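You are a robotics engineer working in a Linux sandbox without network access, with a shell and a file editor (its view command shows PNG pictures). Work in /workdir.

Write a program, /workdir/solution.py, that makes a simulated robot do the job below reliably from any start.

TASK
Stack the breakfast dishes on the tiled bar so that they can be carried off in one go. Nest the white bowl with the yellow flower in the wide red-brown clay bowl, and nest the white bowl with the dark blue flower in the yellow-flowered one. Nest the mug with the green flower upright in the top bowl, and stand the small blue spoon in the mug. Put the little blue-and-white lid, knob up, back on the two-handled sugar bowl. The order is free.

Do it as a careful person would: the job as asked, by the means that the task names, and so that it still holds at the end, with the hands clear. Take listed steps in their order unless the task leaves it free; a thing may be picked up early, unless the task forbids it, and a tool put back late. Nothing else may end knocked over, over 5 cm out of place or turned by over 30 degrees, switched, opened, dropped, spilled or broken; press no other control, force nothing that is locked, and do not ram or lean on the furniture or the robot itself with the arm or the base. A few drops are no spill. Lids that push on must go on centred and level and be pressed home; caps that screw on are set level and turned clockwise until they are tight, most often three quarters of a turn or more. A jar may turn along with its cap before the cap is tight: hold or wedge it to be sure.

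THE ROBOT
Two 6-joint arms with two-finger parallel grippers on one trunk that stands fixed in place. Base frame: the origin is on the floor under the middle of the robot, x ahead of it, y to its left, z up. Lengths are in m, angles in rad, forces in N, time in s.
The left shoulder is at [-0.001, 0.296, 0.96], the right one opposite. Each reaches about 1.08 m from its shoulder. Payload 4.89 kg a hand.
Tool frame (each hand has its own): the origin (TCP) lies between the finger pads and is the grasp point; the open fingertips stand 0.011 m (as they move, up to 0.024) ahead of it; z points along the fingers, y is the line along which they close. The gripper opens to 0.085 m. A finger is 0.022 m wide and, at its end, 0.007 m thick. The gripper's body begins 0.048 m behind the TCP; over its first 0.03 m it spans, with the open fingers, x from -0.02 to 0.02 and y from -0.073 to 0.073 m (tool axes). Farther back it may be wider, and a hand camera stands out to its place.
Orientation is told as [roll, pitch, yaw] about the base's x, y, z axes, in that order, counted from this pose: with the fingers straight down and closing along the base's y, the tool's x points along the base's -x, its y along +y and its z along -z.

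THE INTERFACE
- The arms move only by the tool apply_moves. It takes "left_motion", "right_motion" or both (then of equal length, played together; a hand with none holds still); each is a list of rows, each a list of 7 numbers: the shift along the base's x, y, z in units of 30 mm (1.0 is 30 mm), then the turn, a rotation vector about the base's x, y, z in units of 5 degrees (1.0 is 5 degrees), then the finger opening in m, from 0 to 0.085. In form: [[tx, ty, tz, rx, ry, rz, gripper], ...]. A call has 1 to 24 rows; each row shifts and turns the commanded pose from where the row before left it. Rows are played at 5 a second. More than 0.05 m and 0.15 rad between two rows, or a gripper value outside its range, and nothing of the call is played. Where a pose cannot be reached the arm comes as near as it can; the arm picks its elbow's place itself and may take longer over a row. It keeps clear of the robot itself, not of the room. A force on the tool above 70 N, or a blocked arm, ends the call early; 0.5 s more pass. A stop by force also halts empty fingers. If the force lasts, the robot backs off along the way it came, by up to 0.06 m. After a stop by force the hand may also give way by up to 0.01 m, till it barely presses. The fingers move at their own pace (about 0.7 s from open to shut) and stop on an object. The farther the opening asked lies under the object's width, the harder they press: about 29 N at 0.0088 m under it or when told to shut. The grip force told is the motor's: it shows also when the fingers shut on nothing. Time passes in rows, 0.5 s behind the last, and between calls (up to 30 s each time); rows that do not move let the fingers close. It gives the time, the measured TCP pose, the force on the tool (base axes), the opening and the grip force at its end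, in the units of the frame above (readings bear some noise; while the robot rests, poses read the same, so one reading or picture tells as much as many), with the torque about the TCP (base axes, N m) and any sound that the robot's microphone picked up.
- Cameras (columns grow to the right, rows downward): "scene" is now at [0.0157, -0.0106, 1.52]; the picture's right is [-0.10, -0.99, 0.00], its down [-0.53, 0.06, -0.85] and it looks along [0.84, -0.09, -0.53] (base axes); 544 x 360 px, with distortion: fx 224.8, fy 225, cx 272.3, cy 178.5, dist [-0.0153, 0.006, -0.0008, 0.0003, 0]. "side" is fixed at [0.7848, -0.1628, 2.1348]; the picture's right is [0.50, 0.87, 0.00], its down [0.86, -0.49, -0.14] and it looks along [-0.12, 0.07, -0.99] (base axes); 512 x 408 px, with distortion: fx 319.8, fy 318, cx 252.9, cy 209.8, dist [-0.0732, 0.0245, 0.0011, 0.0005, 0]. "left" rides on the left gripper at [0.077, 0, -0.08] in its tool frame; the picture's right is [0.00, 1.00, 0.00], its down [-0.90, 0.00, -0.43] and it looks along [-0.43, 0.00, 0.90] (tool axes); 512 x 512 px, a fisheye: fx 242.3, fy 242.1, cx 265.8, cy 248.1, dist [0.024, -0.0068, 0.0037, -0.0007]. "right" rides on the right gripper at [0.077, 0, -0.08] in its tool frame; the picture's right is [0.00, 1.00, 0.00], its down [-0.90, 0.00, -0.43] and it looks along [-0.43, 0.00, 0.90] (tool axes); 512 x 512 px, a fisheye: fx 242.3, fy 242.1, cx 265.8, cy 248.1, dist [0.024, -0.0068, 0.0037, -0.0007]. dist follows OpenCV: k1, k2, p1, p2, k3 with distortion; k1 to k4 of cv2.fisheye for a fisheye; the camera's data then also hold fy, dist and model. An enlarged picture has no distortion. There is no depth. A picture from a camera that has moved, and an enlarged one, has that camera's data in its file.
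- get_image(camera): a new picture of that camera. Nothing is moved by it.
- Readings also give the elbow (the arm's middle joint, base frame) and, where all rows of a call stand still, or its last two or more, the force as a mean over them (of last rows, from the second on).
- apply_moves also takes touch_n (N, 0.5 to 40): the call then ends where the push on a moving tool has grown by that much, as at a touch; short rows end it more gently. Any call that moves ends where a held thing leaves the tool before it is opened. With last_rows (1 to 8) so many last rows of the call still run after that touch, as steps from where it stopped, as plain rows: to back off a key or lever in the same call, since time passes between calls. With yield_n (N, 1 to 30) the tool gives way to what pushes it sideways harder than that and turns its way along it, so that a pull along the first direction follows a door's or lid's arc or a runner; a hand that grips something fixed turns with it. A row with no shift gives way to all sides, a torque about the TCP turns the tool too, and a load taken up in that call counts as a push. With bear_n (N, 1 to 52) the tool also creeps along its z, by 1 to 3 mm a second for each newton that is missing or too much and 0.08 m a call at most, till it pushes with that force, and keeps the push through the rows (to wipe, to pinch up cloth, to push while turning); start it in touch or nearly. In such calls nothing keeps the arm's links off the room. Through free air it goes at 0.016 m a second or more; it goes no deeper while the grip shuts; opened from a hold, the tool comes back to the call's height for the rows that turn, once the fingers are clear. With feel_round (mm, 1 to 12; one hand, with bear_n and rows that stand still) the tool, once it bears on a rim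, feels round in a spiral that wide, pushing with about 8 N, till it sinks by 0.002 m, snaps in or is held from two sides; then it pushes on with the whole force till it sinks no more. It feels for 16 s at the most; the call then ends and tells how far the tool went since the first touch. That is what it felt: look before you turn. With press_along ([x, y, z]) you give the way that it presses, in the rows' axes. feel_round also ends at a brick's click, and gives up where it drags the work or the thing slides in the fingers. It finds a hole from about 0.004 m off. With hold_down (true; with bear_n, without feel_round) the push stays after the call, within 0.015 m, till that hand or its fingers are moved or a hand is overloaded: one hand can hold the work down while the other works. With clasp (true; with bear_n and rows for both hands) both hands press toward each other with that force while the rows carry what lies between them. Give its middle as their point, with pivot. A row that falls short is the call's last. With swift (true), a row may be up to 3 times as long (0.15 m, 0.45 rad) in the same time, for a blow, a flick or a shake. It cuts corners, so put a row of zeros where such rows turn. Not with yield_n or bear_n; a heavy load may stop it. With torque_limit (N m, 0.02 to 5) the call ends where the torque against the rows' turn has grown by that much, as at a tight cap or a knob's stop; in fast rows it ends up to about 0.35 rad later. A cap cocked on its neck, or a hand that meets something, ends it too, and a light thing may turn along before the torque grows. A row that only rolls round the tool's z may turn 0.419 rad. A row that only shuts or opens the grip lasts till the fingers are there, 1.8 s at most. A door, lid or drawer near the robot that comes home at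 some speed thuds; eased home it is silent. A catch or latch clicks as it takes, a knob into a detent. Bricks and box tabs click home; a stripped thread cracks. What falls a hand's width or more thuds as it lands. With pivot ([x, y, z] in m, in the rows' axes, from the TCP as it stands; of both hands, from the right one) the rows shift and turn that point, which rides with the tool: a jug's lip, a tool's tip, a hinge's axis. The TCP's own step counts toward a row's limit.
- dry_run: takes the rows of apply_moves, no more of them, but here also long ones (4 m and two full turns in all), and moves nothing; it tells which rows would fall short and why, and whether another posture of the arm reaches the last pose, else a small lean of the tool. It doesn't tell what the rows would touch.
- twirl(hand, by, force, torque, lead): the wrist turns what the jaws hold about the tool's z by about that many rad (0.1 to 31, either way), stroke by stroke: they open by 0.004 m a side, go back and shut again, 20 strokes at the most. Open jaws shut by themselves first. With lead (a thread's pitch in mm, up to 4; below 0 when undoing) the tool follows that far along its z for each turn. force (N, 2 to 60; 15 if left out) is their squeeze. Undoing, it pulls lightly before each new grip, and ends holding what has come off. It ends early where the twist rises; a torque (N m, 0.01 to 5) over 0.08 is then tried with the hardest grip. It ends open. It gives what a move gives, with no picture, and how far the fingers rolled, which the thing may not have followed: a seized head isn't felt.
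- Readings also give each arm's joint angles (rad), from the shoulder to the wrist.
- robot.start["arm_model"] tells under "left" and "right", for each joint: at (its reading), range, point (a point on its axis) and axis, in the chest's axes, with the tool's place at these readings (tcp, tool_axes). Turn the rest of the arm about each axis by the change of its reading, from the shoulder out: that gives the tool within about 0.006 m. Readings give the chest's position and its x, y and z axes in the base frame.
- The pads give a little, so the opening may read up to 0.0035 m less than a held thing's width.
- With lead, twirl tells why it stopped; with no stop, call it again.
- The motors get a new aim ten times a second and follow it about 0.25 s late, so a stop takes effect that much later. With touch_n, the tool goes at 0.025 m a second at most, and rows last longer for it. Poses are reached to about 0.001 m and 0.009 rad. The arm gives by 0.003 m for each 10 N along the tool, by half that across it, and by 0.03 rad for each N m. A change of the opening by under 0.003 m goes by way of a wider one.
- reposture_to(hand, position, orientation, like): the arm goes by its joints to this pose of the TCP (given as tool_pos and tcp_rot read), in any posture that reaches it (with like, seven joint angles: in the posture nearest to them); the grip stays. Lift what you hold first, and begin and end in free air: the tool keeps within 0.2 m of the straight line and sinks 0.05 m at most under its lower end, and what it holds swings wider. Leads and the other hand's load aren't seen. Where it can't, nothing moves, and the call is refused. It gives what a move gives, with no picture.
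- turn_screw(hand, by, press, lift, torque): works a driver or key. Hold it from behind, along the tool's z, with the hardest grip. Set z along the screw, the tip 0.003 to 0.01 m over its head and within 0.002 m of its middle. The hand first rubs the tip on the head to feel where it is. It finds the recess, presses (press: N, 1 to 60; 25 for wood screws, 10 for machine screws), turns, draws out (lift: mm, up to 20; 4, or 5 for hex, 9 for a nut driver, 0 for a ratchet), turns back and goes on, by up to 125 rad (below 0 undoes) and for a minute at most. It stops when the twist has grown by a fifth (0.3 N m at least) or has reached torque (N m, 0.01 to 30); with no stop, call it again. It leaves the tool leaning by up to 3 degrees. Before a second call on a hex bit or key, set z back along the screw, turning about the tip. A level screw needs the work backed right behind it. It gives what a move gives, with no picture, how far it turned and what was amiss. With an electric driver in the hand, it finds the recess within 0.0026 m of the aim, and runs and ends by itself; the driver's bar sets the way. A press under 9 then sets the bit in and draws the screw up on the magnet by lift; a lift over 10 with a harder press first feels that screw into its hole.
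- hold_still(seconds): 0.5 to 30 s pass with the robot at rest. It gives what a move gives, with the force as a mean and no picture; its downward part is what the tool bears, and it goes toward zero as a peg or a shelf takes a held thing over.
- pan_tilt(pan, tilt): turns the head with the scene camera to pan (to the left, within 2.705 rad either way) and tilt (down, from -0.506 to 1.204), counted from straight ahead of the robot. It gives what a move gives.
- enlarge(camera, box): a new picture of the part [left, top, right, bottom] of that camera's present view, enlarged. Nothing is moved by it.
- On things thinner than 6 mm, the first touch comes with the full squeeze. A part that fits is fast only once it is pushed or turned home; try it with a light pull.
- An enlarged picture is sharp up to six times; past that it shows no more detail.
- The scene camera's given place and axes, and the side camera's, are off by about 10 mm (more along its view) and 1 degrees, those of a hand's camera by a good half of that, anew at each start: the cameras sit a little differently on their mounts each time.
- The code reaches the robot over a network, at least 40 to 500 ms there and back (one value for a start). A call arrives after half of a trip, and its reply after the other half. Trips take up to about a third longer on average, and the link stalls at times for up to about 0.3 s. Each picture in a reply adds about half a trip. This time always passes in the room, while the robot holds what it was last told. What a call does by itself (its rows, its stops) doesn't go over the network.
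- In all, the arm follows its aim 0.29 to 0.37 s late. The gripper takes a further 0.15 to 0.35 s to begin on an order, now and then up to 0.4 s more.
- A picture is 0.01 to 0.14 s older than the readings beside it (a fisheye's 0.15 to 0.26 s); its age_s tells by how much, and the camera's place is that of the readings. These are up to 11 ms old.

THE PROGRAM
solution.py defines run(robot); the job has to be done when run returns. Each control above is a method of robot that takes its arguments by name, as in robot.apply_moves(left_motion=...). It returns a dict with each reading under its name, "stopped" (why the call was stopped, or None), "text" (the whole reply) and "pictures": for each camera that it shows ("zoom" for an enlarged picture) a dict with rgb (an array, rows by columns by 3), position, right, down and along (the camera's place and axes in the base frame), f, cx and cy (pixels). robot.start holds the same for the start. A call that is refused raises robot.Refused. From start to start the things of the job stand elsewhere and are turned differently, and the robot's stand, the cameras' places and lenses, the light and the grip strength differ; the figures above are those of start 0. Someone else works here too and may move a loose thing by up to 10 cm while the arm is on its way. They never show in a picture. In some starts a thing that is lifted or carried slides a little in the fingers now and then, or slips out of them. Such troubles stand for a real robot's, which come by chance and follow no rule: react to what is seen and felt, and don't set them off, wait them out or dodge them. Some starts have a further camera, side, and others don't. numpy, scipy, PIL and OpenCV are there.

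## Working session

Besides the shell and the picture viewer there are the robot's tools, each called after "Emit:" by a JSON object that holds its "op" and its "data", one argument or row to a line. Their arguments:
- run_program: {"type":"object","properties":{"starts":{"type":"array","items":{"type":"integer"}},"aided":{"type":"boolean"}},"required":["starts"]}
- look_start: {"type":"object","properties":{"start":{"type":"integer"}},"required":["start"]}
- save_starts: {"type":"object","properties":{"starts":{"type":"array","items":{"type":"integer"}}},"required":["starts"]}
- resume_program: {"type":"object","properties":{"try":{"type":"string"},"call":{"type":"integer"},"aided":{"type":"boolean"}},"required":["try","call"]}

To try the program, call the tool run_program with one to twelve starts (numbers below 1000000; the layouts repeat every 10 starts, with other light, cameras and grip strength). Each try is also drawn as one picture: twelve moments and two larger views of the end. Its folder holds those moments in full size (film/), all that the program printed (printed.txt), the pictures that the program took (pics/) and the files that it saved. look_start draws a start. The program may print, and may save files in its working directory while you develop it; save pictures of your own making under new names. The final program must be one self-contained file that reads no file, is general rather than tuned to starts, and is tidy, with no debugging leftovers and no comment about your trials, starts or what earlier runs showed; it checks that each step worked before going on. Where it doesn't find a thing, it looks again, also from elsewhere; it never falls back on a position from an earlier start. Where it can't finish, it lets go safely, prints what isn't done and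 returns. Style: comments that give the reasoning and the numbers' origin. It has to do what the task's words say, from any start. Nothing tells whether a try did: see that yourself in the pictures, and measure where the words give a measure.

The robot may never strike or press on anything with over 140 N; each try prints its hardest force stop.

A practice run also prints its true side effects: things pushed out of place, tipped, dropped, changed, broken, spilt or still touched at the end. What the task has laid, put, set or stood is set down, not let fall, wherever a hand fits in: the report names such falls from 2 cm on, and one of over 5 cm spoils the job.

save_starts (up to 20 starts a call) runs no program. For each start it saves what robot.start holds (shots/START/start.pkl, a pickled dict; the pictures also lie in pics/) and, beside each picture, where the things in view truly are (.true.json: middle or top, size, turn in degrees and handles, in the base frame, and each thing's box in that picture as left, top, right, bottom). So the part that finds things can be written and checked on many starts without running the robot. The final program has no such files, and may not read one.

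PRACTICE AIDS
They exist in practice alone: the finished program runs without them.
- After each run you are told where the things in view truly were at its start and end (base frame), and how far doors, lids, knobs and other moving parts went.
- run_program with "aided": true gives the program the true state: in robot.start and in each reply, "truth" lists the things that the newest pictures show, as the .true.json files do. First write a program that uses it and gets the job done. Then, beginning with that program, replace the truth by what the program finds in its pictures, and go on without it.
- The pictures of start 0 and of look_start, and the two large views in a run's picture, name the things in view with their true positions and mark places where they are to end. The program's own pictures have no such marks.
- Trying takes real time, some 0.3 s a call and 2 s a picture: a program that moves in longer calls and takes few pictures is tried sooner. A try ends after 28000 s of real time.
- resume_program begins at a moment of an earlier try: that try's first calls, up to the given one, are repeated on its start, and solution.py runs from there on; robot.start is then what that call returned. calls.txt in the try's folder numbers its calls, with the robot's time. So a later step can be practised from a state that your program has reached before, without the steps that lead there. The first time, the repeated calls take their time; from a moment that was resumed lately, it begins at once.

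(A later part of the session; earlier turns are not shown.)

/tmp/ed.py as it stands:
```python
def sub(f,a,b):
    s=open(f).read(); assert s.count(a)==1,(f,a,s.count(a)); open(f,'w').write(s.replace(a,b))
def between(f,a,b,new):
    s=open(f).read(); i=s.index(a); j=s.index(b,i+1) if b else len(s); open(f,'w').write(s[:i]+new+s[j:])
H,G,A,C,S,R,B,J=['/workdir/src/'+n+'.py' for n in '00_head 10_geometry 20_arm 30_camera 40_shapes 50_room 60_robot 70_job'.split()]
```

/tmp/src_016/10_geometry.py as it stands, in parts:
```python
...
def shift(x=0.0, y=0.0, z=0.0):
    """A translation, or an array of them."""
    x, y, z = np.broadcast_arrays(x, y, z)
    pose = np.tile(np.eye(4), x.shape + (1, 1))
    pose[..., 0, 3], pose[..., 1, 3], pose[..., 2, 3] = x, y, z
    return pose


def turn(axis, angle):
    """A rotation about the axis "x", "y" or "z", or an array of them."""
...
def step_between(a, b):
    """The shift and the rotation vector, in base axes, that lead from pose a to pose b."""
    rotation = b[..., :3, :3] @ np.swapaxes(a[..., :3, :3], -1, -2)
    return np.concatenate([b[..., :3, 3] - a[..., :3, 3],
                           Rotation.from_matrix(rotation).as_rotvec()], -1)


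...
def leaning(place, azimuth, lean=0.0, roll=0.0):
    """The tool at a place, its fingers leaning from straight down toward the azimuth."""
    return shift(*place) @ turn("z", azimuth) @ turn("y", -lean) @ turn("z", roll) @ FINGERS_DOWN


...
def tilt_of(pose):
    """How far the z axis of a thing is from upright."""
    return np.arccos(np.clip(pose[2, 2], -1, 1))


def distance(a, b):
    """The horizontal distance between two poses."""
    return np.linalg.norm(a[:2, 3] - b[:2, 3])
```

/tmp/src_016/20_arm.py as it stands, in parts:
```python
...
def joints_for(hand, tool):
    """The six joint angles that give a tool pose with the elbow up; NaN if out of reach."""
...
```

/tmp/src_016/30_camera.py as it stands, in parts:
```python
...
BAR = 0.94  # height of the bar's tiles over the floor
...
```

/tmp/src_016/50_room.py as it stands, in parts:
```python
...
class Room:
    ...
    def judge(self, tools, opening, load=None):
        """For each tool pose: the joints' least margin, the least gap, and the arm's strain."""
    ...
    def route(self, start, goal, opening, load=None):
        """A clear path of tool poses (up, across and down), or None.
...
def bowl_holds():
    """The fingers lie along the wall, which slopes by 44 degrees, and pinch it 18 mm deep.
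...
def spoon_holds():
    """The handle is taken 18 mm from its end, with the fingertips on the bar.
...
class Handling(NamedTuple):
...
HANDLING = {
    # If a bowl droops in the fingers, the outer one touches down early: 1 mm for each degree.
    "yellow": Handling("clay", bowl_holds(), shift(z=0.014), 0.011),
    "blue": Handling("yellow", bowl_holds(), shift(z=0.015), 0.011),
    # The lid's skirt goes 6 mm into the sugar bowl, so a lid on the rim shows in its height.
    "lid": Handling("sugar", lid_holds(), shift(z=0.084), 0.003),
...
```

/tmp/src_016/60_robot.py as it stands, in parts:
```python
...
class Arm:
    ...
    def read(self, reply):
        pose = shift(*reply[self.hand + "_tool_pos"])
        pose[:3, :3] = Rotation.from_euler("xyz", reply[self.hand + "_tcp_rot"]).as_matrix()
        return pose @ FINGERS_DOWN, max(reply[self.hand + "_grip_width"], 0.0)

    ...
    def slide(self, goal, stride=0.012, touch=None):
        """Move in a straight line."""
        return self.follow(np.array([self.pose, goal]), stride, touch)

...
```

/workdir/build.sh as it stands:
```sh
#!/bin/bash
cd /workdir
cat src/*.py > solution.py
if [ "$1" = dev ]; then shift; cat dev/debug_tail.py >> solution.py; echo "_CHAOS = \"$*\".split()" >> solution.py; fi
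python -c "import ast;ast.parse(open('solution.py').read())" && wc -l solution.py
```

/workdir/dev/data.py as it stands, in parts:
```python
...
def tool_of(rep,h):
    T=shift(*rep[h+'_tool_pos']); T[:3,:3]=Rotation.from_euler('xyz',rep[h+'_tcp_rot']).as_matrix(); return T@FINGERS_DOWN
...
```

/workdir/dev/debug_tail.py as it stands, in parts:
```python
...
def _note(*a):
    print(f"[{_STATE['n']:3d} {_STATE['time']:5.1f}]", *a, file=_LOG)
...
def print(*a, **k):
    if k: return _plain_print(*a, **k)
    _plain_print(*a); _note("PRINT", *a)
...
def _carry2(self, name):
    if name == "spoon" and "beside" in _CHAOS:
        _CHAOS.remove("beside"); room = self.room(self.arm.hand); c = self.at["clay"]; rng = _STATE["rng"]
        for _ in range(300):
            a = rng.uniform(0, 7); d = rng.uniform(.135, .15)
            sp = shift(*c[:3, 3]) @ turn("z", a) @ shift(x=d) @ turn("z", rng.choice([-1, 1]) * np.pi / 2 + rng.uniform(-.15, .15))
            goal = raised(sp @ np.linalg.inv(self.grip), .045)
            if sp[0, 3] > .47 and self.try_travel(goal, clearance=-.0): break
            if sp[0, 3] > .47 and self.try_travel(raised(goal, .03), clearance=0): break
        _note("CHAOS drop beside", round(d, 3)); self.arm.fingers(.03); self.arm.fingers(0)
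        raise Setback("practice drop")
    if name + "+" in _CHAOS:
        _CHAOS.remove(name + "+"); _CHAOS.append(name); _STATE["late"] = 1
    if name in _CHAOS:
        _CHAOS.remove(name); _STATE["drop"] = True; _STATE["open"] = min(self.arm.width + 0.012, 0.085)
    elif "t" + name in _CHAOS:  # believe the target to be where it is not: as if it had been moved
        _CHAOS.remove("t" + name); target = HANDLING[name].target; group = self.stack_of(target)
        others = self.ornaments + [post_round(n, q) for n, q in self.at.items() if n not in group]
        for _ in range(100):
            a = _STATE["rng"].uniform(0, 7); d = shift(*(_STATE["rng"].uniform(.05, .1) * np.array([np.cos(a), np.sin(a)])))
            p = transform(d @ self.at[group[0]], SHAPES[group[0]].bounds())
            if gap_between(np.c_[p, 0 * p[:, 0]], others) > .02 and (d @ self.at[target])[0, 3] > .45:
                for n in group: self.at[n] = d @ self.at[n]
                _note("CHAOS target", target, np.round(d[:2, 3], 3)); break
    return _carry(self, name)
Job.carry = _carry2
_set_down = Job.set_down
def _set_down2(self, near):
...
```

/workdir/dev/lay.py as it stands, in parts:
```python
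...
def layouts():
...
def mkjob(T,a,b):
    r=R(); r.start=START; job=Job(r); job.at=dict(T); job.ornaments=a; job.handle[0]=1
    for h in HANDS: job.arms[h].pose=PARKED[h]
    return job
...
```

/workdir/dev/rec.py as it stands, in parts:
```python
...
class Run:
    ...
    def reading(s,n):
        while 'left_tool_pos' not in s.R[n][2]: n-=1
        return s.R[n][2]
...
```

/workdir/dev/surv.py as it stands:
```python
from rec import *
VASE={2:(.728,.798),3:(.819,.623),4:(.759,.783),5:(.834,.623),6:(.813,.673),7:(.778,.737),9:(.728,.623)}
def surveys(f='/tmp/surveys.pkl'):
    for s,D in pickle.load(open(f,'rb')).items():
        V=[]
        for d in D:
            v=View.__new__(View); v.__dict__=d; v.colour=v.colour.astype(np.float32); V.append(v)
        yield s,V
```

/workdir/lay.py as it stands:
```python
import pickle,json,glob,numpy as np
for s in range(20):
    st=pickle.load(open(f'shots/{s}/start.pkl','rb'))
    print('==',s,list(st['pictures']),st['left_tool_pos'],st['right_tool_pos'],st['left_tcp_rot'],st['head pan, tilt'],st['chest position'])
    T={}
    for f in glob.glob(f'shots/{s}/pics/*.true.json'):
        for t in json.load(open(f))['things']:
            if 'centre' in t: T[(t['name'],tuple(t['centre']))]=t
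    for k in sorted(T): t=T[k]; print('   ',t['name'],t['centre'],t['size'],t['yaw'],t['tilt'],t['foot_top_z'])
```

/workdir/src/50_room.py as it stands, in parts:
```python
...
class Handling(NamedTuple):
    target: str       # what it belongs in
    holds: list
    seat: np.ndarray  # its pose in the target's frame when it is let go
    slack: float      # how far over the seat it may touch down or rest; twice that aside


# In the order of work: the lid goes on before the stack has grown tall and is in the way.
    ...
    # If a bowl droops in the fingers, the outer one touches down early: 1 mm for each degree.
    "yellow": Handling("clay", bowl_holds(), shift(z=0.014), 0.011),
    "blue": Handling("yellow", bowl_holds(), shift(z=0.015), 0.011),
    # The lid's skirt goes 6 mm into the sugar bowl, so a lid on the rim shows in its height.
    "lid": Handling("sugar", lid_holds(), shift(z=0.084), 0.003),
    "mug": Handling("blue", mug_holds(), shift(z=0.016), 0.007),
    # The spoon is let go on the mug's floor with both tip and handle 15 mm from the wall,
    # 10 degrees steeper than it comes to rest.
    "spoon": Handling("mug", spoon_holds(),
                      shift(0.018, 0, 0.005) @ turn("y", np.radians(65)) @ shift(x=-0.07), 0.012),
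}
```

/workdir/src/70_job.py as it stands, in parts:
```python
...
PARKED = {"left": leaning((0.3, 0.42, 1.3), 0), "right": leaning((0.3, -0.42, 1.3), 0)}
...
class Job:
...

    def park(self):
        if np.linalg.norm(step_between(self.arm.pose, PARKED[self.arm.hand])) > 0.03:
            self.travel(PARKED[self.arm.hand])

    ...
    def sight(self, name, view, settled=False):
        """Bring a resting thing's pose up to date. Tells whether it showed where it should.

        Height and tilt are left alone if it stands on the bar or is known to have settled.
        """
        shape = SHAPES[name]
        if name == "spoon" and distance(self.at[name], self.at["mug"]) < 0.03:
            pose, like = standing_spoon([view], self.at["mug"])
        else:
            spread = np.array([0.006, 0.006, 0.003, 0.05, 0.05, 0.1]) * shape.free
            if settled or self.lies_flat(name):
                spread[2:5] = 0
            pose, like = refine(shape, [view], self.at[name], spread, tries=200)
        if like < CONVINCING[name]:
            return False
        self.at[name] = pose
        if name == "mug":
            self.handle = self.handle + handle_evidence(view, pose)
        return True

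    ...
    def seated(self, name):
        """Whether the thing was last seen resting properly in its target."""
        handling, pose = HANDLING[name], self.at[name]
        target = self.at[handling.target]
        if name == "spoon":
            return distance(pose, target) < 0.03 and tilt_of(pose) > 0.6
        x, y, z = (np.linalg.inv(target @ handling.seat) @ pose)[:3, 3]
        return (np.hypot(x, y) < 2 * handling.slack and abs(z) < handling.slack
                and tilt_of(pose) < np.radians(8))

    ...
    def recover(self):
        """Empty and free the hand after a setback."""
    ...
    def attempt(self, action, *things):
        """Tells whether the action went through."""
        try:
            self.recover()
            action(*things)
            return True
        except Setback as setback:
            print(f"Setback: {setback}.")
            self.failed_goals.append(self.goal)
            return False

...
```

Emit:
{"op": "run_program", "data": {
  "starts": [88,89,90,93,96,97],
  "aided": true
}}

```text
start 88: the program ran to its end; ended at 341 s after 128 calls; force stops 0; side effects: none; picture: runs/018_start88/film.png
truly, at the start (base frame, m): talavera bowl middle [0.539, -0.295, 0.969], turned -12.0 degrees; talavera bowl middle [0.792, -0.294, 0.969], turned -16.0 degrees; talavera mug middle [0.426, 0.112, 0.986], turned 97.0 degrees; enamel spoon middle [0.553, 0.155, 0.942], turned -121.0 degrees; talavera mug top [0.428, 0.095, 0.944], turned 97.0 degrees; sugar bowl lid middle [0.679, -0.108, 0.974], turned 133.0 degrees; sugar bowl middle [0.962, 0.261, 0.985], turned 179.0 degrees; clay bowl middle [0.445, -0.089, 0.965], turned 91.0 degrees
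truly, at the end (base frame, m): talavera bowl middle [0.443, -0.083, 0.983], turned -1.0 degrees; talavera bowl middle [0.442, -0.079, 0.998], turned 4.0 degrees; talavera mug middle [0.443, -0.062, 1.031], turned 87.0 degrees; enamel spoon middle [0.594, -0.08, 0.942], turned 103.0 degrees; talavera mug top [0.443, -0.079, 0.989], turned 87.0 degrees; sugar bowl lid middle [0.961, 0.26, 1.058], turned -147.0 degrees; sugar bowl middle [0.962, 0.261, 0.985], turned 179.0 degrees; clay bowl middle [0.445, -0.089, 0.965], turned 91.0 degrees
Looking round for the blue-flowered bowl.
Setback: the held thing left the tool (practice drop).
Looking round for the blue-flowered bowl.
Setback: practice drop.
Looking round for the spoon.
Setback: the left hand has no clear way.
Looking round for the spoon.
Setback: the left hand has no clear way.
Looking round for the spoon.
Setback: the left hand has no clear way.
Looking round for the spoon.
Setback: the left hand has no clear way.
Looking round for the spoon.
Setback: the left hand has no clear way.
Looking round for the spoon.
Setback: the left hand has no clear way.
Looking round for the spoon.
Setback: the left hand has no clear way.
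Looking round for the spoon.
Setback: the left hand has no clear way.
Looking round for the spoon.
Setback: the left hand has no clear way.
Looking round for the spoon.
Setback: the left hand has no clear way.
Looking round for the spoon.
Setback: the left hand has no clear way.
Setback: the left hand has no clear way.
Setback: the left hand has no clear way.
Setback: the left hand has no clear way.
Setback: the left hand has no clear way.
The left hand could not be parked.
Done: yellow-flowered bowl to clay bowl.
Done: blue-flowered bowl to yellow-flowered bowl.
Done: lid to sugar bowl.
Done: mug to blue-flowered bowl.
NOT done: spoon to mug.

start 89: the program ran to its end; ended at 379 s after 156 calls; force stops 0; side effects: none; picture: runs/018_start89/film.png
truly, at the start (base frame, m): talavera bowl middle [0.5, -0.34, 0.969], turned 75.0 degrees; talavera bowl middle [0.965, -0.309, 0.969], turned -40.0 degrees; talavera mug middle [0.541, 0.131, 0.986], turned -94.0 degrees; enamel spoon middle [0.415, 0.508, 0.942], turned -55.0 degrees; talavera mug top [0.542, 0.148, 0.944], turned -94.0 degrees; sugar bowl lid middle [0.833, -0.103, 0.974], turned 106.0 degrees; sugar bowl middle [0.816, 0.162, 0.985], turned 40.0 degrees; clay bowl middle [0.464, -0.113, 0.965], turned -88.0 degrees
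truly, at the end (base frame, m): talavera bowl middle [0.461, -0.113, 0.983], turned 95.0 degrees; talavera bowl middle [0.46, -0.113, 0.998], turned 53.0 degrees; talavera mug middle [0.45, -0.128, 1.031], turned -125.0 degrees; enamel spoon middle [0.549, 0.01, 0.942], turned 153.0 degrees; talavera mug top [0.46, -0.113, 0.989], turned -125.0 degrees; sugar bowl lid middle [0.815, 0.164, 1.058], turned 126.0 degrees; sugar bowl middle [0.816, 0.162, 0.985], turned 40.0 degrees; clay bowl middle [0.464, -0.113, 0.965], turned -88.0 degrees
Setback: the held thing left the tool (practice drop).
Looking round for the blue-flowered bowl.
Setback: practice drop.
Looking round for the spoon.
Setback: the left hand has no clear way.
Looking round for the spoon.
Setback: the left hand has no clear way.
Looking round for the spoon.
Setback: the left hand has no clear way.
Looking round for the spoon.
Setback: the left hand has no clear way.
Looking round for the spoon.
Setback: the left hand has no clear way.
Looking round for the spoon.
Setback: the left hand has no clear way.
Looking round for the spoon.
Setback: the left hand has no clear way.
Looking round for the spoon.
Setback: the left hand has no clear way.
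Looking round for the spoon.
Setback: the left hand has no clear way.
Looking round for the spoon.
Setback: the left hand has no clear way.
Looking round for the spoon.
Setback: the left hand has no clear way.
Setback: the left hand has no clear way.
Setback: the left hand has no clear way.
Setback: the left hand has no clear way.
Setback: the left hand has no clear way.
The left hand could not be parked.
Done: yellow-flowered bowl to clay bowl.
Done: blue-flowered bowl to yellow-flowered bowl.
Done: lid to sugar bowl.
Done: mug to blue-flowered bowl.
NOT done: spoon to mug.

start 90: the program ran to its end; ended at 419 s after 147 calls; force stops 0; side effects: none; picture: runs/018_start90/film.png
truly, at the start (base frame, m): talavera bowl middle [0.583, -0.306, 0.969], turned 35.0 degrees; talavera bowl middle [0.972, -0.276, 0.969], turned -37.0 degrees; talavera mug middle [0.47, 0.206, 0.986], turned -172.0 degrees; enamel spoon middle [0.664, 0.338, 0.942], turned -129.0 degrees; talavera mug top [0.487, 0.209, 0.944], turned -172.0 degrees; sugar bowl lid middle [0.94, -0.026, 0.974], turned -15.0 degrees; sugar bowl middle [0.922, 0.153, 0.985], turned -34.0 degrees; clay bowl middle [0.598, -0.053, 0.965], turned 18.0 degrees
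truly, at the end (base frame, m): talavera bowl middle [0.596, -0.056, 0.983], turned 49.0 degrees; talavera bowl middle [0.594, -0.056, 0.998], turned -41.0 degrees; talavera mug middle [0.578, -0.053, 1.032], turned 170.0 degrees; enamel spoon middle [0.605, -0.059, 1.045], turned 161.0 degrees; talavera mug top [0.594, -0.056, 0.989], turned 170.0 degrees; sugar bowl lid middle [0.922, 0.154, 1.058], turned -5.0 degrees; sugar bowl middle [0.922, 0.153, 0.985], turned -34.0 degrees
Setback: the held thing left the tool (practice drop).
Looking round for the blue-flowered bowl.
Setback: practice drop.
Looking round for the spoon.
Done: yellow-flowered bowl to clay bowl.
Done: blue-flowered bowl to yellow-flowered bowl.
Done: lid to sugar bowl.
Done: mug to blue-flowered bowl.
Done: spoon to mug.

start 93: the program ran to its end; ended at 483 s after 168 calls; force stops 0; side effects: none; picture: runs/018_start93/film.png
truly, at the start (base frame, m): talavera bowl middle [0.625, -0.32, 0.969], turned -5.0 degrees; talavera bowl middle [1.04, -0.299, 0.969], turned 51.0 degrees; talavera mug middle [0.688, 0.18, 0.986], turned -45.0 degrees; enamel spoon middle [0.588, 0.431, 0.942], turned 176.0 degrees; talavera mug top [0.676, 0.192, 0.944], turned -45.0 degrees; sugar bowl lid middle [0.931, -0.096, 0.974], turned -102.0 degrees; sugar bowl middle [0.973, 0.194, 0.985], turned 167.0 degrees; clay bowl middle [0.664, -0.113, 0.965], turned -83.0 degrees
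truly, at the end (base frame, m): talavera bowl middle [0.666, -0.115, 0.983], turned 4.0 degrees; talavera bowl middle [0.664, -0.111, 0.998], turned 68.0 degrees; talavera mug middle [0.671, -0.127, 1.031], turned -66.0 degrees; enamel spoon middle [0.674, -0.111, 1.045], turned -179.0 degrees; talavera mug top [0.664, -0.11, 0.989], turned -66.0 degrees; sugar bowl lid middle [0.973, 0.194, 1.058], turned -43.0 degrees; sugar bowl middle [0.973, 0.194, 0.985], turned 167.0 degrees
Setback: the held thing left the tool (practice drop).
Looking round for the blue-flowered bowl.
Looking round for the mug.
Setback: practice drop.
Looking round for the spoon.
Done: yellow-flowered bowl to clay bowl.
Done: blue-flowered bowl to yellow-flowered bowl.
Done: lid to sugar bowl.
Done: mug to blue-flowered bowl.
Done: spoon to mug.

start 96: the program ran to its end; ended at 484 s after 187 calls; force stops 0; side effects: none; picture: runs/018_start96/film.png
truly, at the start (base frame, m): talavera bowl middle [0.614, -0.274, 0.969], turned -98.0 degrees; talavera bowl middle [0.819, -0.217, 0.969], turned 13.0 degrees; talavera mug middle [0.473, 0.281, 0.986], turned 152.0 degrees; enamel spoon middle [0.63, 0.297, 0.942], turned -88.0 degrees; talavera mug top [0.488, 0.273, 0.944], turned 152.0 degrees; sugar bowl lid middle [0.827, -0.002, 0.974], turned 171.0 degrees; sugar bowl middle [0.97, 0.138, 0.985], turned 97.0 degrees; clay bowl middle [0.563, -0.023, 0.965], turned -4.0 degrees
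truly, at the end (base frame, m): talavera bowl middle [0.562, -0.02, 0.983], turned -67.0 degrees; talavera bowl middle [0.557, -0.018, 0.998], turned 19.0 degrees; talavera mug middle [0.548, -0.004, 1.031], turned 122.0 degrees; enamel spoon middle [0.567, -0.023, 1.046], turned 168.0 degrees; talavera mug top [0.558, -0.018, 0.989], turned 122.0 degrees; sugar bowl lid middle [0.971, 0.137, 1.058], turned -169.0 degrees; sugar bowl middle [0.97, 0.138, 0.985], turned 97.0 degrees
Looking round for the blue-flowered bowl.
Setback: the held thing left the tool (practice drop).
Looking round for the blue-flowered bowl.
Setback: practice drop.
Looking round for the spoon.
Done: yellow-flowered bowl to clay bowl.
Done: blue-flowered bowl to yellow-flowered bowl.
Done: lid to sugar bowl.
Done: mug to blue-flowered bowl.
Done: spoon to mug.

start 97: the program ran to its end; ended at 375 s after 136 calls; force stops 0; side effects: none; picture: runs/018_start97/film.png
truly, at the start (base frame, m): talavera bowl middle [0.614, -0.355, 0.969], turned -128.0 degrees; talavera bowl middle [0.907, -0.256, 0.969], turned -47.0 degrees; talavera mug middle [0.465, 0.274, 0.986], turned 98.0 degrees; enamel spoon middle [0.47, 0.499, 0.942], turned 42.0 degrees; talavera mug top [0.467, 0.257, 0.944], turned 98.0 degrees; sugar bowl lid middle [0.894, -0.052, 0.974], turned 11.0 degrees; sugar bowl middle [0.949, 0.131, 0.985], turned 173.0 degrees; clay bowl middle [0.514, -0.092, 0.965], turned 80.0 degrees
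truly, at the end (base frame, m): talavera bowl middle [0.498, -0.087, 0.983], turned -100.0 degrees; talavera bowl middle [0.494, -0.085, 0.998], turned -54.0 degrees; talavera mug middle [0.499, -0.069, 1.031], turned 70.0 degrees; enamel spoon middle [0.598, -0.203, 0.942], turned -143.0 degrees; talavera mug top [0.494, -0.084, 0.989], turned 70.0 degrees; sugar bowl lid middle [0.949, 0.131, 1.058], turned 21.0 degrees; sugar bowl middle [0.949, 0.131, 0.985], turned 173.0 degrees; clay bowl middle [0.514, -0.092, 0.965], turned 80.0 degrees
Setback: the held thing left the tool (practice drop).
Looking round for the blue-flowered bowl.
Setback: the fingers met something on their way to the blue-flowered bowl.
Setback: practice drop.
Setback: the left hand fell short of its path.
Looking round for the spoon.
Setback: the left hand has no clear way.
Looking round for the spoon.
Setback: the left hand has no clear way.
Looking round for the spoon.
Setback: the left hand has no clear way.
Looking round for the spoon.
Setback: the left hand has no clear way.
Looking round for the spoon.
Setback: the left hand has no clear way.
Looking round for the spoon.
Setback: the left hand has no clear way.
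Looking round for the spoon.
Setback: the left hand has no clear way.
Looking round for the spoon.
Setback: the left hand has no clear way.
Looking round for the spoon.
Setback: the left hand has no clear way.
Looking round for the spoon.
Setback: the left hand has no clear way.
Setback: the left hand has no clear way.
Setback: the left hand has no clear way.
Setback: the left hand has no clear way.
Setback: the left hand has no clear way.
The left hand could not be parked.
Done: yellow-flowered bowl to clay bowl.
Done: blue-flowered bowl to yellow-flowered bowl.
Done: lid to sugar bowl.
Done: mug to blue-flowered bowl.
NOT done: spoon to mug.
```

```bash
cd /workdir; for s in 88 89 97 90; do echo == $s; grep -B2 -A14 'CHAOS drop beside' runs/018_start$s/trace.txt | cut -c1-150; done; cat dev/dbgroute.py
```

```text
== 88
[122 326.7] left 18 rows  [0.6471, 0.0357, 1.0005] F [-0.29, 0.01, -0.07] T [-0.04, 0.0, 0.0] w 0.0101 27.9  
[123 330.9] left 17 rows  [0.6045, -0.1223, 1.0115] F [0.19, 0.04, 0.02] T [-0.02, 0.02, -0.01] w 0.0101 27.8  
[123 330.9] CHAOS drop beside 0.149
[124 332.7] left 3 rows  [0.6046, -0.1222, 1.0114] F [-0.31, -0.03, -0.1] T [0.01, -0.02, 0.02] w 0.03 0.0  
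[125 334.8] left 3 rows  [0.6046, -0.1222, 1.0114] F [0.07, -0.03, 0.06] T [0.0, 0.01, 0.0] w 0.0 21.3  
[125 334.8] PRINT Setback: practice drop.
[126 336.6] left 3 rows  [0.6046, -0.1222, 1.0114] F [-0.02, -0.07, 0.17] T [-0.01, 0.01, -0.01] w 0.026 0.0  
[127 339.1] left 8 rows  [0.6071, -0.1284, 1.0358] F [0.08, 0.23, 0.27] T [0.02, -0.01, -0.01] w 0.026 0.0  
[128 340.7] left 6 rows  [0.6092, -0.1386, 1.0732] F [0.0, -0.2, -0.6] T [0.01, 0.0, 0.02] w 0.026 0.1  
[128 340.7] PRINT Looking round for the spoon.
[128 340.7] PRINT Setback: the left hand has no clear way.
[128 340.7] PRINT Looking round for the spoon.
[128 340.7] PRINT Setback: the left hand has no clear way.
[128 340.7] PRINT Looking round for the spoon.
[128 340.7] PRINT Setback: the left hand has no clear way.
[128 340.7] PRINT Looking round for the spoon.
[128 340.7] PRINT Setback: the left hand has no clear way.
== 89
[150 363.8] left 19 rows  [0.4322, 0.2497, 1.0024] F [0.38, -0.5, -0.03] T [0.03, -0.01, 0.01] w 0.0099 36.1  
[151 368.4] left 19 rows  [0.5856, -0.0073, 1.0098] F [0.37, -0.19, 0.29] T [0.07, -0.01, -0.05] w 0.0099 36.7  
[151 368.4] CHAOS drop beside 0.149
[152 370.2] left 3 rows  [0.5857, -0.0073, 1.0098] F [0.07, 0.39, -0.2] T [0.01, -0.04, -0.02] w 0.0304 0.0  
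[153 372.1] left 3 rows  [0.5856, -0.0073, 1.0098] F [-0.15, -0.12, -0.15] T [0.02, -0.04, -0.01] w 0.0 30.4  
[153 372.1] PRINT Setback: practice drop.
[154 374.1] left 3 rows  [0.5856, -0.0073, 1.0098] F [-0.22, -0.05, 0.08] T [0.03, 0.02, -0.03] w 0.0264 0.0  
[155 376.5] left 8 rows  [0.5951, -0.0134, 1.033] F [-0.17, 0.08, 0.25] T [0.02, -0.01, 0.01] w 0.0264 0.1  
[156 378.5] left 6 rows  [0.6173, -0.021, 1.0707] F [-0.53, -0.02, 0.54] T [-0.03, 0.01, 0.0] w 0.0264 0.2  
[156 378.5] PRINT Looking round for the spoon.
[156 378.5] PRINT Setback: the left hand has no clear way.
[156 378.5] PRINT Looking round for the spoon.
[156 378.5] PRINT Setback: the left hand has no clear way.
[156 378.5] PRINT Looking round for the spoon.
[156 378.5] PRINT Setback: the left hand has no clear way.
[156 378.5] PRINT Looking round for the spoon.
[156 378.5] PRINT Setback: the left hand has no clear way.
== 97
[130 358.9] left 23 rows  [0.4322, 0.0786, 1.0641] F [-0.24, -0.17, 0.38] T [0.0, -0.02, 0.01] w 0.0099 31.8  
[131 364.4] left 23 rows  [0.6342, -0.1748, 1.009] F [0.52, -0.21, -0.68] T [0.01, -0.01, 0.01] w 0.0099 32.1  
[131 364.4] CHAOS drop beside 0.141
[132 366.6] left 3 rows  [0.6341, -0.1747, 1.0091] F [0.18, 0.03, -0.03] T [0.01, 0.0, -0.03] w 0.0301 0.0  
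[133 368.8] left 3 rows  [0.6341, -0.1747, 1.0091] F [0.04, 0.05, 0.07] T [0.02, 0.03, 0.01] w 0.0 25.6  
[133 368.8] PRINT Setback: practice drop.
[134 370.7] left 3 rows  [0.6341, -0.1747, 1.0091] F [-0.06, -0.06, -0.01] T [0.01, -0.02, 0.05] w 0.0261 0.0  
[135 373.3] left 8 rows  [0.6449, -0.1676, 1.032] F [-0.16, 0.0, 0.19] T [0.02, 0.0, 0.01] w 0.0261 0.0  
[136 375.1] left 6 rows  [0.6553, -0.1588, 1.0619] F [-0.4, -0.3, -0.6] T [0.01, 0.0, 0.0] w 0.0261 0.1  
[136 375.1] PRINT Setback: the left hand fell short of its path.
[136 375.1] PRINT Looking round for the spoon.
[136 375.1] PRINT Setback: the left hand has no clear way.
[136 375.1] PRINT Looking round for the spoon.
[136 375.1] PRINT Setback: the left hand has no clear way.
[136 375.1] PRINT Looking round for the spoon.
[136 375.1] PRINT Setback: the left hand has no clear way.
[136 375.1] PRINT Looking round for the spoon.
== 90
[114 328.2]   fit look spoon 0.94 at [0.663  0.3356 0.9752] tilt 0.3 ERR [-1.  -1.4  0.2] truetilt 0
[115 333.9] left 18 rows  [0.7075, 0.0489, 1.011] F [0.25, -0.15, -0.45] T [0.0, 0.03, -0.01] w 0.01 35.3  
[115 333.9] CHAOS drop beside 0.138
[116 335.8] left 3 rows  [0.7074, 0.0489, 1.0111] F [-0.01, 0.06, -0.18] T [0.01, 0.03, 0.01] w 0.03 0.0  
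[117 337.9] left 3 rows  [0.7074, 0.0489, 1.0111] F [-0.09, -0.07, 0.01] T [0.02, -0.01, -0.01] w 0.0001 28.0  
[117 337.9] PRINT Setback: practice drop.
[118 340.1] left 3 rows  [0.7074, 0.0489, 1.0111] F [0.02, -0.06, 0.13] T [0.04, 0.01, -0.02] w 0.026 0.0  
[119 342.6] left 8 rows  [0.7053, 0.0544, 1.0344] F [-0.3, 0.16, 0.04] T [-0.02, -0.01, 0.02] w 0.026 0.1  
[120 344.7] left 6 rows  [0.7006, 0.0656, 1.0789] F [0.06, -0.09, 0.35] T [0.02, -0.01, 0.0] w 0.026 0.0  
[120 344.7] PRINT Looking round for the spoon.
[121 348.7] left 14 rows  [0.6942, 0.0454, 1.1404] F [-0.06, 0.02, 0.16] T [0.0, -0.02, 0.01] w 0.026 0.1  
[122 352.3] left 13 rows  [0.6893, 0.0263, 1.1618] F [0.47, 0.05, -0.17] T [0.02, -0.01, 0.04] w 0.026 0.0  
[124 355.0] left 5 rows  [0.6894, 0.116, 1.1613] F [-0.32, 0.55, -0.69] T [-0.01, 0.02, 0.0] w 0.026 0.1  
[125 355.0]   fit best_fits spoon 0.95 at [0.7233 0.0074 0.94  ] tilt 0.0 ERR [ 0.3 -1.6  0. ] truetilt 0
[125 355.0]   fit best_fits spoon 0.95 at [0.7233 0.0074 0.94  ] tilt 0.0 ERR [ 0.3 -1.6  0. ] truetilt 0
[125 355.0]   fit best_fits spoon 0.52 at [0.7224 0.0088 0.94  ] tilt 0.0 ERR [-0.6 -0.2  0. ] truetilt 0
[125 355.0]   standing 0.06 at [ 0.6075 -0.0501  1.0492] tilt 55.7 ERR [-116.6  -60.3  108.4] truetilt 0
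import data, inspect, re
from data import *
src=open('/workdir/src/50_room.py').read()
i=src.index('    def route'); j=src.index('# ----',i)
body=src[i:j].replace("            if reached.all()","            print(bulge,'reach',np.where(~reached)[0],'gap',np.where(gap<=needed)[0],(gap-needed).min().round(3),'jump',round(jump,2),'z',path[[0,6,9,18,30,-1],2,3].round(2))\n            if reached.all()")
exec('class Dbg(Room):\n'+body,data.__dict__); Dbg=data.Dbg
def dbg(room,*a): return Dbg(room.hand,room.posts,room.handled).route(*a)
```

```bash
cd /workdir; cat > /tmp/e5.py <<'EOF'
exec(open('/tmp/ed.py').read())
sub(J,'''    def park(self):''','''    def ease(self):
        """From the end of its reach or a tight spot, where no route begins, step the hand out."""
        arm = self.arm
        steps = shift(*np.array(list(product((0, -0.04, 0.04), repeat=3))).T) @ arm.pose
        margin, gap, _ = self.room(arm.hand).judge(steps, arm.opening)
        if margin[0] < 0 or gap[0] < 0.008:
            comfort = np.minimum(margin, 0.1) + 5 * np.minimum(gap, 0.04)
            arm.slide(steps[np.argmax(comfort)], 0.005, touch=3)

    def park(self):''')
sub(J,'''            self.recover()
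''','''            self.recover()
            self.ease()
''')
sub('/workdir/dev/debug_tail.py','''_set_down = Job.set_down''','''_ease = Job.ease
def _ease2(self):
    p = self.arm.pose; _ease(self)
    if self.arm.pose is not p: _note("EASE", np.round(step_between(p, self.arm.pose)[:3], 3))
Job.ease = _ease2
_set_down = Job.set_down''')
EOF
python /tmp/e5.py; cat > /tmp/es.py <<'EOF'
import sys; sys.path.insert(0,'/workdir/dev')
from lay import *
from rec import Run
L=layouts()
for s in (88,89,97):
    r=Run(f'018_start{s}'); tool=tool_of(r.reading(len(r.R)-1),'left')
    job=mkjob(*L[s%10])
    for nm in ('yellow','blue','lid','mug'): job.at[nm]=shift(*job.at[HANDLING[nm].target][:3,3])@HANDLING[nm].seat
    job.at['spoon']=shift(*tool[:2,3],BAR)
    job.arm=job.arms['left']; job.arm.pose=tool; job.arm.opening=.026
    job.arm.slide=lambda g,*a,**k:setattr(job.arm,'pose',g)
    room=job.room('left')
    print(s,joints_for('left',tool),room.judge(tool,.026)[:2]); job.ease(); print('  ',step_between(tool,job.arm.pose)[:3],room.judge(job.arm.pose,.026)[:2],room.route(job.arm.pose,PARKED['left'],.026) is not None, room.route(job.arm.pose,leaning((.55,0,1.17),-.6,.1),.026) is not None)
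EOF
OMP_NUM_THREADS=1 python /tmp/es.py; grep -h "fit locate blue\|fit fits_off\|HOLD blue\|PRINT" runs/018_start97/trace.txt | head -12 | cut -c1-140
```

```text
88 [ 0.6704  1.0792  0.0509  0.9209  1.7264 -0.6496] (np.float64(-0.19914396319337196), np.float64(0.0644562649538285))
   [ 0.    0.   -0.04] (np.float64(0.16480492810610148), np.float64(0.04890033698678384)) True True
89 [0.4757 1.0041 0.193  0.7053 1.5592 0.0253] (np.float64(-0.056968572850202764), np.float64(0.07368742839254591))
   [ 0.    0.   -0.04] (np.float64(0.20763557757289558), np.float64(0.05476167678636537)) True True
97 [0.4858 1.118  0.0543 0.9681 1.1455 1.0958] (np.float64(-0.195723906368867), np.float64(0.04839462412460609))
   [0.   0.04 0.  ] (np.float64(0.20113667783387085), np.float64(0.03966501429993309)) True True
[ 50 159.7] HOLD blue right lean 44 rel 44 az 180 handle 100 joints [ 0.1  0.5  1.7  3.   1.6 -1.5]
[ 62 188.1] PRINT Setback: the held thing left the tool (practice drop).
[ 65 195.1] PRINT Looking round for the blue-flowered bowl.
[ 69 202.1]   fit fits_off_the_bar blue 0.88 at [ 0.4926 -0.0844  0.9705] tilt 0.2 ERR [-1.5  0.7  1.5] truetilt 0
[ 69 202.1]   fit fits_off_the_bar blue 0.09 at [ 0.4024 -0.3226  0.9474] tilt 22.6 ERR [ -85.8 -230.2   -8.9] truetilt 0
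[ 69 202.1]   fit fits_off_the_bar blue 0.26 at [ 0.4251 -0.2279  0.9379] tilt 18.1 ERR [ -72.4 -150.   -17.6] truetilt 0
[ 69 202.1]   fit fits_off_the_bar blue 0.33 at [ 0.4854 -0.1701  0.9471] tilt 30.3 ERR [  0.2 -90.3 -10.9] truetilt 0
[ 69 202.1]   fit fits_off_the_bar blue 0.88 at [ 0.4928 -0.0843  0.97  ] tilt 0.6 ERR [-1.5  0.7  1. ] truetilt 0
[ 69 202.1]   fit fits_off_the_bar blue 0.23 at [ 0.4349 -0.1697  0.9511] tilt 22.0 ERR [-73.8 -84.7  -5.1] truetilt 0
[ 69 202.1] HOLD blue right lean 44 rel 44 az -70 handle 100 joints [ 0.1  0.4  1.4  1.2  1.1 -1. ]
[ 74 229.5] PRINT Setback: the fingers met something on their way to the blue-flowered bowl.
[133 368.8] PRINT Setback: practice drop.
```

```bash
cd /workdir; grep -h "SEATED blue" runs/018_start97/trace.txt | head -4; grep -A14 "HOLD blue right lean 44 rel 44 az -70" runs/018_start97/trace.txt | cut -c1-170; grep -h "SEATED lid" runs/01[4-8]*/trace.txt | awk '{$1="";$2="";print}' | sed 's/.*SEATED lid//' | sort | head -50 | paste - - - -
```

```text
[ 69 202.1] SEATED blue False [-12.2  19.3   0.4] 0.2
[ 77 235.8] SEATED blue True [-12.   18.3  -0. ] 0.1
[ 77 235.8] SEATED blue True [-12.   18.3  -0. ] 0.1
[118 327.1] SEATED blue True [-11.1  18.3  -0. ] 0.1
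[ 69 202.1] HOLD blue right lean 44 rel 44 az -70 handle 100 joints [ 0.1  0.4  1.4  1.2  1.1 -1. ]
[ 70 222.0] right 11 rows  [0.5977, -0.169, 1.0836] F [0.01, 0.05, -0.7] T [0.01, -0.01, 0.0] w 0.0168 0.0  
[ 71 222.0]   fit sight blue 0.87 at [ 0.4932 -0.0851  0.97  ] tilt 0.1 ERR [-0.9 -0.1  1. ] truetilt 0
[ 72 225.5] right 8 rows  [0.5776, -0.1555, 1.0575] F [0.04, 0.07, 0.06] T [-0.01, 0.01, -0.01] w 0.0168 0.2  
[ 73 227.0] right 3 rows  [0.579, -0.1559, 1.0591] F [0.14, -0.35, -0.2] T [-0.06, -0.02, 0.01] w 0.0168 0.1  
[ 74 229.5] right 10 rows 2.5 [0.563, -0.1427, 1.0385] F [-1.2, 0.7, 1.9] T [0.02, 0.06, 0.02] w 0.0168 0.1 stopped in row 8 (right hand): the force on the tool changed b
[ 74 229.5] PRINT Setback: the fingers met something on their way to the blue-flowered bowl.
[ 75 231.0] right 3 rows  [0.5635, -0.1431, 1.0384] F [0.14, -0.31, 0.66] T [-0.02, -0.03, 0.01] w 0.0168 0.0  
[ 76 233.6] right 8 rows  [0.5756, -0.1536, 1.0552] F [-0.07, -0.07, -0.16] T [-0.01, -0.01, 0.0] w 0.0168 0.1  
[ 77 235.8] right 6 rows  [0.5993, -0.174, 1.0894] F [-0.29, -0.24, 0.21] T [-0.01, -0.02, -0.05] w 0.0168 0.1  
[ 77 235.8] SEATED blue True [-12.   18.3  -0. ] 0.1
[ 77 235.8] SEATED blue True [-12.   18.3  -0. ] 0.1
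[ 77 235.8] HOLD lid left lean 35 rel 35 az 170 handle 100 joints [0.4 0.9 0.8 2.3 1.7 0.2]
[ 78 240.2] right 15 rows  [0.2996, -0.4178, 1.3011] F [-1.09, -0.77, 0.37] T [0.02, 0.02, -0.04] w 0.0168 0.1  
[ 79 246.0] left 23 rows  [0.8448, -0.0457, 1.076] F [0.75, -0.45, 0.26] T [-0.01, -0.01, -0.01] w 0.0604 0.0  
 True [ 0. -0.2 0.4] 1.4	 True [ 0.3 -0.8 -0.2] 0.6	 True [ 0.4 0.1 -0.3] 0.3	 True [ 0.5 -0.5 0.5] 0.3
 True [ 0.5 -1. -0. ] 0.7	 True [ 0.5 0.6 -0.3] 0.3	 True [ 0.6 -0.5 0.4] 0.4	 True [ 1.2 -1.2 -0.1] 0.4
 True [-0. 0.5 -0.9] 0.7	 True [-0.1 -1.4 -0.1] 1.1	 True [-0.1 1.1 -0.1] 1.0	 True [-0.2 -0.3 -0.4] 1.1
 True [-0.5 -1.3 0. ] 1.6	 True [-0.6 -0.6 -0.5] 0.5	 True [-0.6 -1.3 -0.3] 1.8	 True [-0.6 0.4 0.1] 0.6
 True [-0.8 0.2 -0.2] 0.6	 True [-0.8 0.7 0.2] 0.2	 True [-0.9 -1.3 0.4] 1.8	 True [-0.9 0.5 -0.3] 0.7
 True [-0.9 1.8 0.3] 1.2	 True [-1.1 -0.6 0.4] 0.4	 True [-1.1 -0.7 -0.2] 0.7	 True [-1.3 1.3 0.5] 1.0
 True [-1.5 -0.2 -0.3] 1.1	 True [-1.5 1.3 0.5] 1.2	 True [-1.6 -1.6 -0.4] 1.8	 True [-1.7 -0.4 -0.2] 2.1
 True [-1.8 -0.7 -0. ] 0.8	 True [-1.9 -2.6 0.5] 2.0		
```

```bash
cd /workdir; cat > /tmp/e6.py <<'EOF'
exec(open('/tmp/ed.py').read())
sub(R,'''    slack: float      # how far over the seat it may touch down or rest; twice that aside
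''','''    slack: float      # how far over the seat it may touch down or rest
    play: float       # how far aside from the target's axis it may rest
''')
sub(R,'''    "yellow": Handling("clay", bowl_holds(), shift(z=0.014), 0.011),
    "blue": Handling("yellow", bowl_holds(), shift(z=0.015), 0.011),''','''    "yellow": Handling("clay", bowl_holds(), shift(z=0.014), 0.011, 0.03),
    "blue": Handling("yellow", bowl_holds(), shift(z=0.015), 0.011, 0.03),''')
sub(R,'shift(z=0.084), 0.003),','shift(z=0.084), 0.003, 0.006),')
sub(R,'shift(z=0.016), 0.007),','shift(z=0.016), 0.007, 0.02),')
sub(R,'''    "spoon": Handling("mug", spoon_holds(),
                      shift(0.018, 0, 0.005) @ turn("y", np.radians(65)) @ shift(x=-0.07), 0.012),''','''    "spoon": Handling("mug", spoon_holds(),
                      shift(0.018, 0, 0.005) @ turn("y", np.radians(65)) @ shift(x=-0.07),
                      0.012, 0.03),''')
sub(J,'return distance(pose, target) < 0.03 and','return distance(pose, target) < handling.play and')
sub(J,'''        return (np.hypot(x, y) < 2 * handling.slack and abs(z) < handling.slack
                and tilt_of(pose) < np.radians(8))''','''        return (np.hypot(x, y) < handling.play and abs(z) < handling.slack
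                and tilt_of(pose) < np.radians(8))''')
sub(J,'distance(self.at[name], self.at["mug"]) < 0.03:','distance(self.at[name], self.at["mug"]) < HANDLING[name].play:')
sub('/workdir/dev/debug_tail.py','d = rng.uniform(.135, .15)','d = rng.uniform(.125, .142)')
EOF
python /tmp/e6.py; ./build.sh dev beside yellow+; awk 'length>100' src/*.py
```

```text
1790 solution.py
```

Emit:
{"op": "run_program", "data": {
  "starts": [98,99,107,103,101,104],
  "aided": true
}}

```text
start 98: the program ran to its end; ended at 385 s after 152 calls; force stops 0; side effects: none; picture: runs/019_start98/film.png
truly, at the start (base frame, m): talavera bowl middle [0.539, -0.295, 0.969], turned -12.0 degrees; talavera bowl middle [0.792, -0.294, 0.969], turned -16.0 degrees; talavera mug middle [0.426, 0.112, 0.986], turned 97.0 degrees; enamel spoon middle [0.553, 0.155, 0.942], turned -121.0 degrees; talavera mug top [0.428, 0.095, 0.944], turned 97.0 degrees; sugar bowl lid middle [0.679, -0.108, 0.974], turned 133.0 degrees; sugar bowl middle [0.962, 0.261, 0.985], turned 179.0 degrees; clay bowl middle [0.445, -0.089, 0.965], turned 91.0 degrees
truly, at the end (base frame, m): talavera bowl middle [0.451, -0.098, 0.983], turned -13.0 degrees; talavera bowl middle [0.45, -0.097, 0.998], turned 2.0 degrees; talavera mug middle [0.45, -0.08, 1.031], turned 87.0 degrees; enamel spoon middle [0.458, -0.092, 1.046], turned -152.0 degrees; talavera mug top [0.45, -0.097, 0.989], turned 87.0 degrees; sugar bowl lid middle [0.962, 0.262, 1.058], turned -147.0 degrees; sugar bowl middle [0.962, 0.261, 0.985], turned 179.0 degrees
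Setback: the held thing left the tool (practice drop).
Looking round for the yellow-flowered bowl.
Setback: practice drop.
Looking round for the spoon.
Done: yellow-flowered bowl to clay bowl.
Done: blue-flowered bowl to yellow-flowered bowl.
Done: lid to sugar bowl.
Done: mug to blue-flowered bowl.
Done: spoon to mug.

start 99: the program ran to its end; ended at 471 s after 177 calls; force stops 0; side effects: none; picture: runs/019_start99/film.png
truly, at the start (base frame, m): talavera bowl middle [0.5, -0.34, 0.969], turned 75.0 degrees; talavera bowl middle [0.965, -0.309, 0.969], turned -40.0 degrees; talavera mug middle [0.541, 0.131, 0.986], turned -94.0 degrees; enamel spoon middle [0.415, 0.508, 0.942], turned -55.0 degrees; talavera mug top [0.542, 0.148, 0.944], turned -94.0 degrees; sugar bowl lid middle [0.833, -0.103, 0.974], turned 106.0 degrees; sugar bowl middle [0.816, 0.162, 0.985], turned 40.0 degrees; clay bowl middle [0.464, -0.113, 0.965], turned -88.0 degrees; ceramic elephant middle [0.726, 0.453, 1.041], turned -66.0 degrees
truly, at the end (base frame, m): talavera bowl middle [0.474, -0.124, 0.983], turned 96.0 degrees; talavera bowl middle [0.475, -0.124, 0.998], turned -20.0 degrees; talavera mug middle [0.465, -0.137, 1.032], turned -123.0 degrees; enamel spoon middle [0.474, -0.133, 1.046], turned 83.0 degrees; talavera mug top [0.475, -0.123, 0.989], turned -123.0 degrees; sugar bowl lid middle [0.816, 0.163, 1.058], turned 126.0 degrees; sugar bowl middle [0.816, 0.162, 0.985], turned 40.0 degrees
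Setback: the held thing left the tool (practice drop).
Looking round for the yellow-flowered bowl.
Setback: practice drop.
Looking round for the spoon.
Done: yellow-flowered bowl to clay bowl.
Done: blue-flowered bowl to yellow-flowered bowl.
Done: lid to sugar bowl.
Done: mug to blue-flowered bowl.
Done: spoon to mug.

start 107: the program ran to its end; ended at 464 s after 182 calls; force stops 0; side effects: none; picture: runs/019_start107/film.png
truly, at the start (base frame, m): talavera bowl middle [0.614, -0.355, 0.969], turned -128.0 degrees; talavera bowl middle [0.907, -0.256, 0.969], turned -47.0 degrees; talavera mug middle [0.465, 0.274, 0.986], turned 98.0 degrees; enamel spoon middle [0.47, 0.499, 0.942], turned 42.0 degrees; talavera mug top [0.467, 0.257, 0.944], turned 98.0 degrees; sugar bowl lid middle [0.894, -0.052, 0.974], turned 11.0 degrees; sugar bowl middle [0.949, 0.131, 0.985], turned 173.0 degrees; clay bowl middle [0.514, -0.092, 0.965], turned 80.0 degrees
truly, at the end (base frame, m): talavera bowl middle [0.512, -0.084, 0.983], turned -47.0 degrees; talavera bowl middle [0.512, -0.084, 0.998], turned -27.0 degrees; talavera mug middle [0.519, -0.067, 1.031], turned 67.0 degrees; enamel spoon middle [0.521, -0.078, 1.045], turned -139.0 degrees; talavera mug top [0.512, -0.084, 0.989], turned 67.0 degrees; sugar bowl lid middle [0.948, 0.132, 1.058], turned 21.0 degrees; sugar bowl middle [0.949, 0.131, 0.985], turned 173.0 degrees
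Setback: the held thing left the tool (practice drop).
Looking round for the yellow-flowered bowl.
Looking round for the spoon.
Setback: practice drop.
Looking round for the spoon.
Done: yellow-flowered bowl to clay bowl.
Done: blue-flowered bowl to yellow-flowered bowl.
Done: lid to sugar bowl.
Done: mug to blue-flowered bowl.
Done: spoon to mug.

start 103: the program ran to its end; ended at 460 s after 169 calls; force stops 0; side effects: none; picture: runs/019_start103/film.png
truly, at the start (base frame, m): talavera bowl middle [0.625, -0.32, 0.969], turned -5.0 degrees; talavera bowl middle [1.04, -0.299, 0.969], turned 51.0 degrees; talavera mug middle [0.688, 0.18, 0.986], turned -45.0 degrees; enamel spoon middle [0.588, 0.431, 0.942], turned 176.0 degrees; talavera mug top [0.676, 0.192, 0.944], turned -45.0 degrees; sugar bowl lid middle [0.931, -0.096, 0.974], turned -102.0 degrees; sugar bowl middle [0.973, 0.194, 0.985], turned 167.0 degrees; clay bowl middle [0.664, -0.113, 0.965], turned -83.0 degrees
truly, at the end (base frame, m): talavera bowl middle [0.667, -0.129, 0.983], turned 3.0 degrees; talavera bowl middle [0.669, -0.13, 0.998], turned 72.0 degrees; talavera mug middle [0.673, -0.145, 1.031], turned -75.0 degrees; enamel spoon middle [0.677, -0.135, 1.046], turned 151.0 degrees; talavera mug top [0.668, -0.129, 0.989], turned -75.0 degrees; sugar bowl lid middle [0.972, 0.193, 1.058], turned -63.0 degrees; sugar bowl middle [0.973, 0.194, 0.985], turned 167.0 degrees
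Setback: the held thing left the tool (practice drop).
Looking round for the yellow-flowered bowl.
Setback: practice drop.
Looking round for the spoon.
Setback: no hand could get at the spoon where it lay.
Looking round for the spoon.
Setback: no hand could get at the spoon where it lay.
Looking round for the spoon.
Looking round for the spoon.
Done: yellow-flowered bowl to clay bowl.
Done: blue-flowered bowl to yellow-flowered bowl.
Done: lid to sugar bowl.
Done: mug to blue-flowered bowl.
Done: spoon to mug.

start 101: the program ran to its end; ended at 461 s after 176 calls; force stops 0; side effects: none; picture: runs/019_start101/film.png
truly, at the start (base frame, m): talavera bowl middle [0.514, -0.31, 0.969], turned 178.0 degrees; talavera bowl middle [0.923, -0.308, 0.969], turned -117.0 degrees; talavera mug middle [0.659, 0.198, 0.986], turned 26.0 degrees; enamel spoon middle [0.552, 0.242, 0.942], turned 83.0 degrees; talavera mug top [0.643, 0.19, 0.944], turned 26.0 degrees; sugar bowl lid middle [0.905, -0.069, 0.974], turned -66.0 degrees; sugar bowl middle [0.994, 0.22, 0.985], turned 90.0 degrees; clay bowl middle [0.543, -0.029, 0.965], turned 17.0 degrees
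truly, at the end (base frame, m): talavera bowl middle [0.542, -0.027, 0.983], turned -108.0 degrees; talavera bowl middle [0.544, -0.027, 0.998], turned -88.0 degrees; talavera mug middle [0.561, -0.025, 1.031], turned 6.0 degrees; enamel spoon middle [0.537, -0.02, 1.046], turned -41.0 degrees; talavera mug top [0.544, -0.026, 0.989], turned 6.0 degrees; sugar bowl lid middle [0.993, 0.22, 1.058], turned -46.0 degrees; sugar bowl middle [0.994, 0.22, 0.985], turned 90.0 degrees
Setback: the held thing left the tool (practice drop).
Looking round for the yellow-flowered bowl.
Setback: practice drop.
Looking round for the spoon.
Done: yellow-flowered bowl to clay bowl.
Done: blue-flowered bowl to yellow-flowered bowl.
Done: lid to sugar bowl.
Done: mug to blue-flowered bowl.
Done: spoon to mug.

start 104: the program ran to its end; ended at 405 s after 158 calls; force stops 0; side effects: none; picture: runs/019_start104/film.png
truly, at the start (base frame, m): talavera bowl middle [0.533, -0.268, 0.969], turned -125.0 degrees; talavera bowl middle [0.839, -0.201, 0.969], turned 94.0 degrees; talavera mug middle [0.563, 0.283, 0.986], turned 35.0 degrees; enamel spoon middle [0.523, 0.51, 0.942], turned -76.0 degrees; talavera mug top [0.549, 0.273, 0.944], turned 35.0 degrees; sugar bowl lid middle [0.804, -0.005, 0.974], turned -98.0 degrees; sugar bowl middle [0.897, 0.159, 0.985], turned -142.0 degrees; clay bowl middle [0.506, -0.02, 0.965], turned -90.0 degrees
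truly, at the end (base frame, m): talavera bowl middle [0.515, -0.03, 0.983], turned -109.0 degrees; talavera bowl middle [0.516, -0.03, 0.998], turned 114.0 degrees; talavera mug middle [0.532, -0.032, 1.032], turned -6.0 degrees; enamel spoon middle [0.522, -0.036, 1.046], turned 148.0 degrees; talavera mug top [0.516, -0.031, 0.989], turned -6.0 degrees; sugar bowl lid middle [0.897, 0.159, 1.058], turned -78.0 degrees; sugar bowl middle [0.897, 0.159, 0.985], turned -142.0 degrees
Looking round for the yellow-flowered bowl.
Setback: the held thing left the tool (practice drop).
Looking round for the yellow-flowered bowl.
Setback: practice drop.
Looking round for the spoon.
Done: yellow-flowered bowl to clay bowl.
Done: blue-flowered bowl to yellow-flowered bowl.
Done: lid to sugar bowl.
Done: mug to blue-flowered bowl.
Done: spoon to mug.
```

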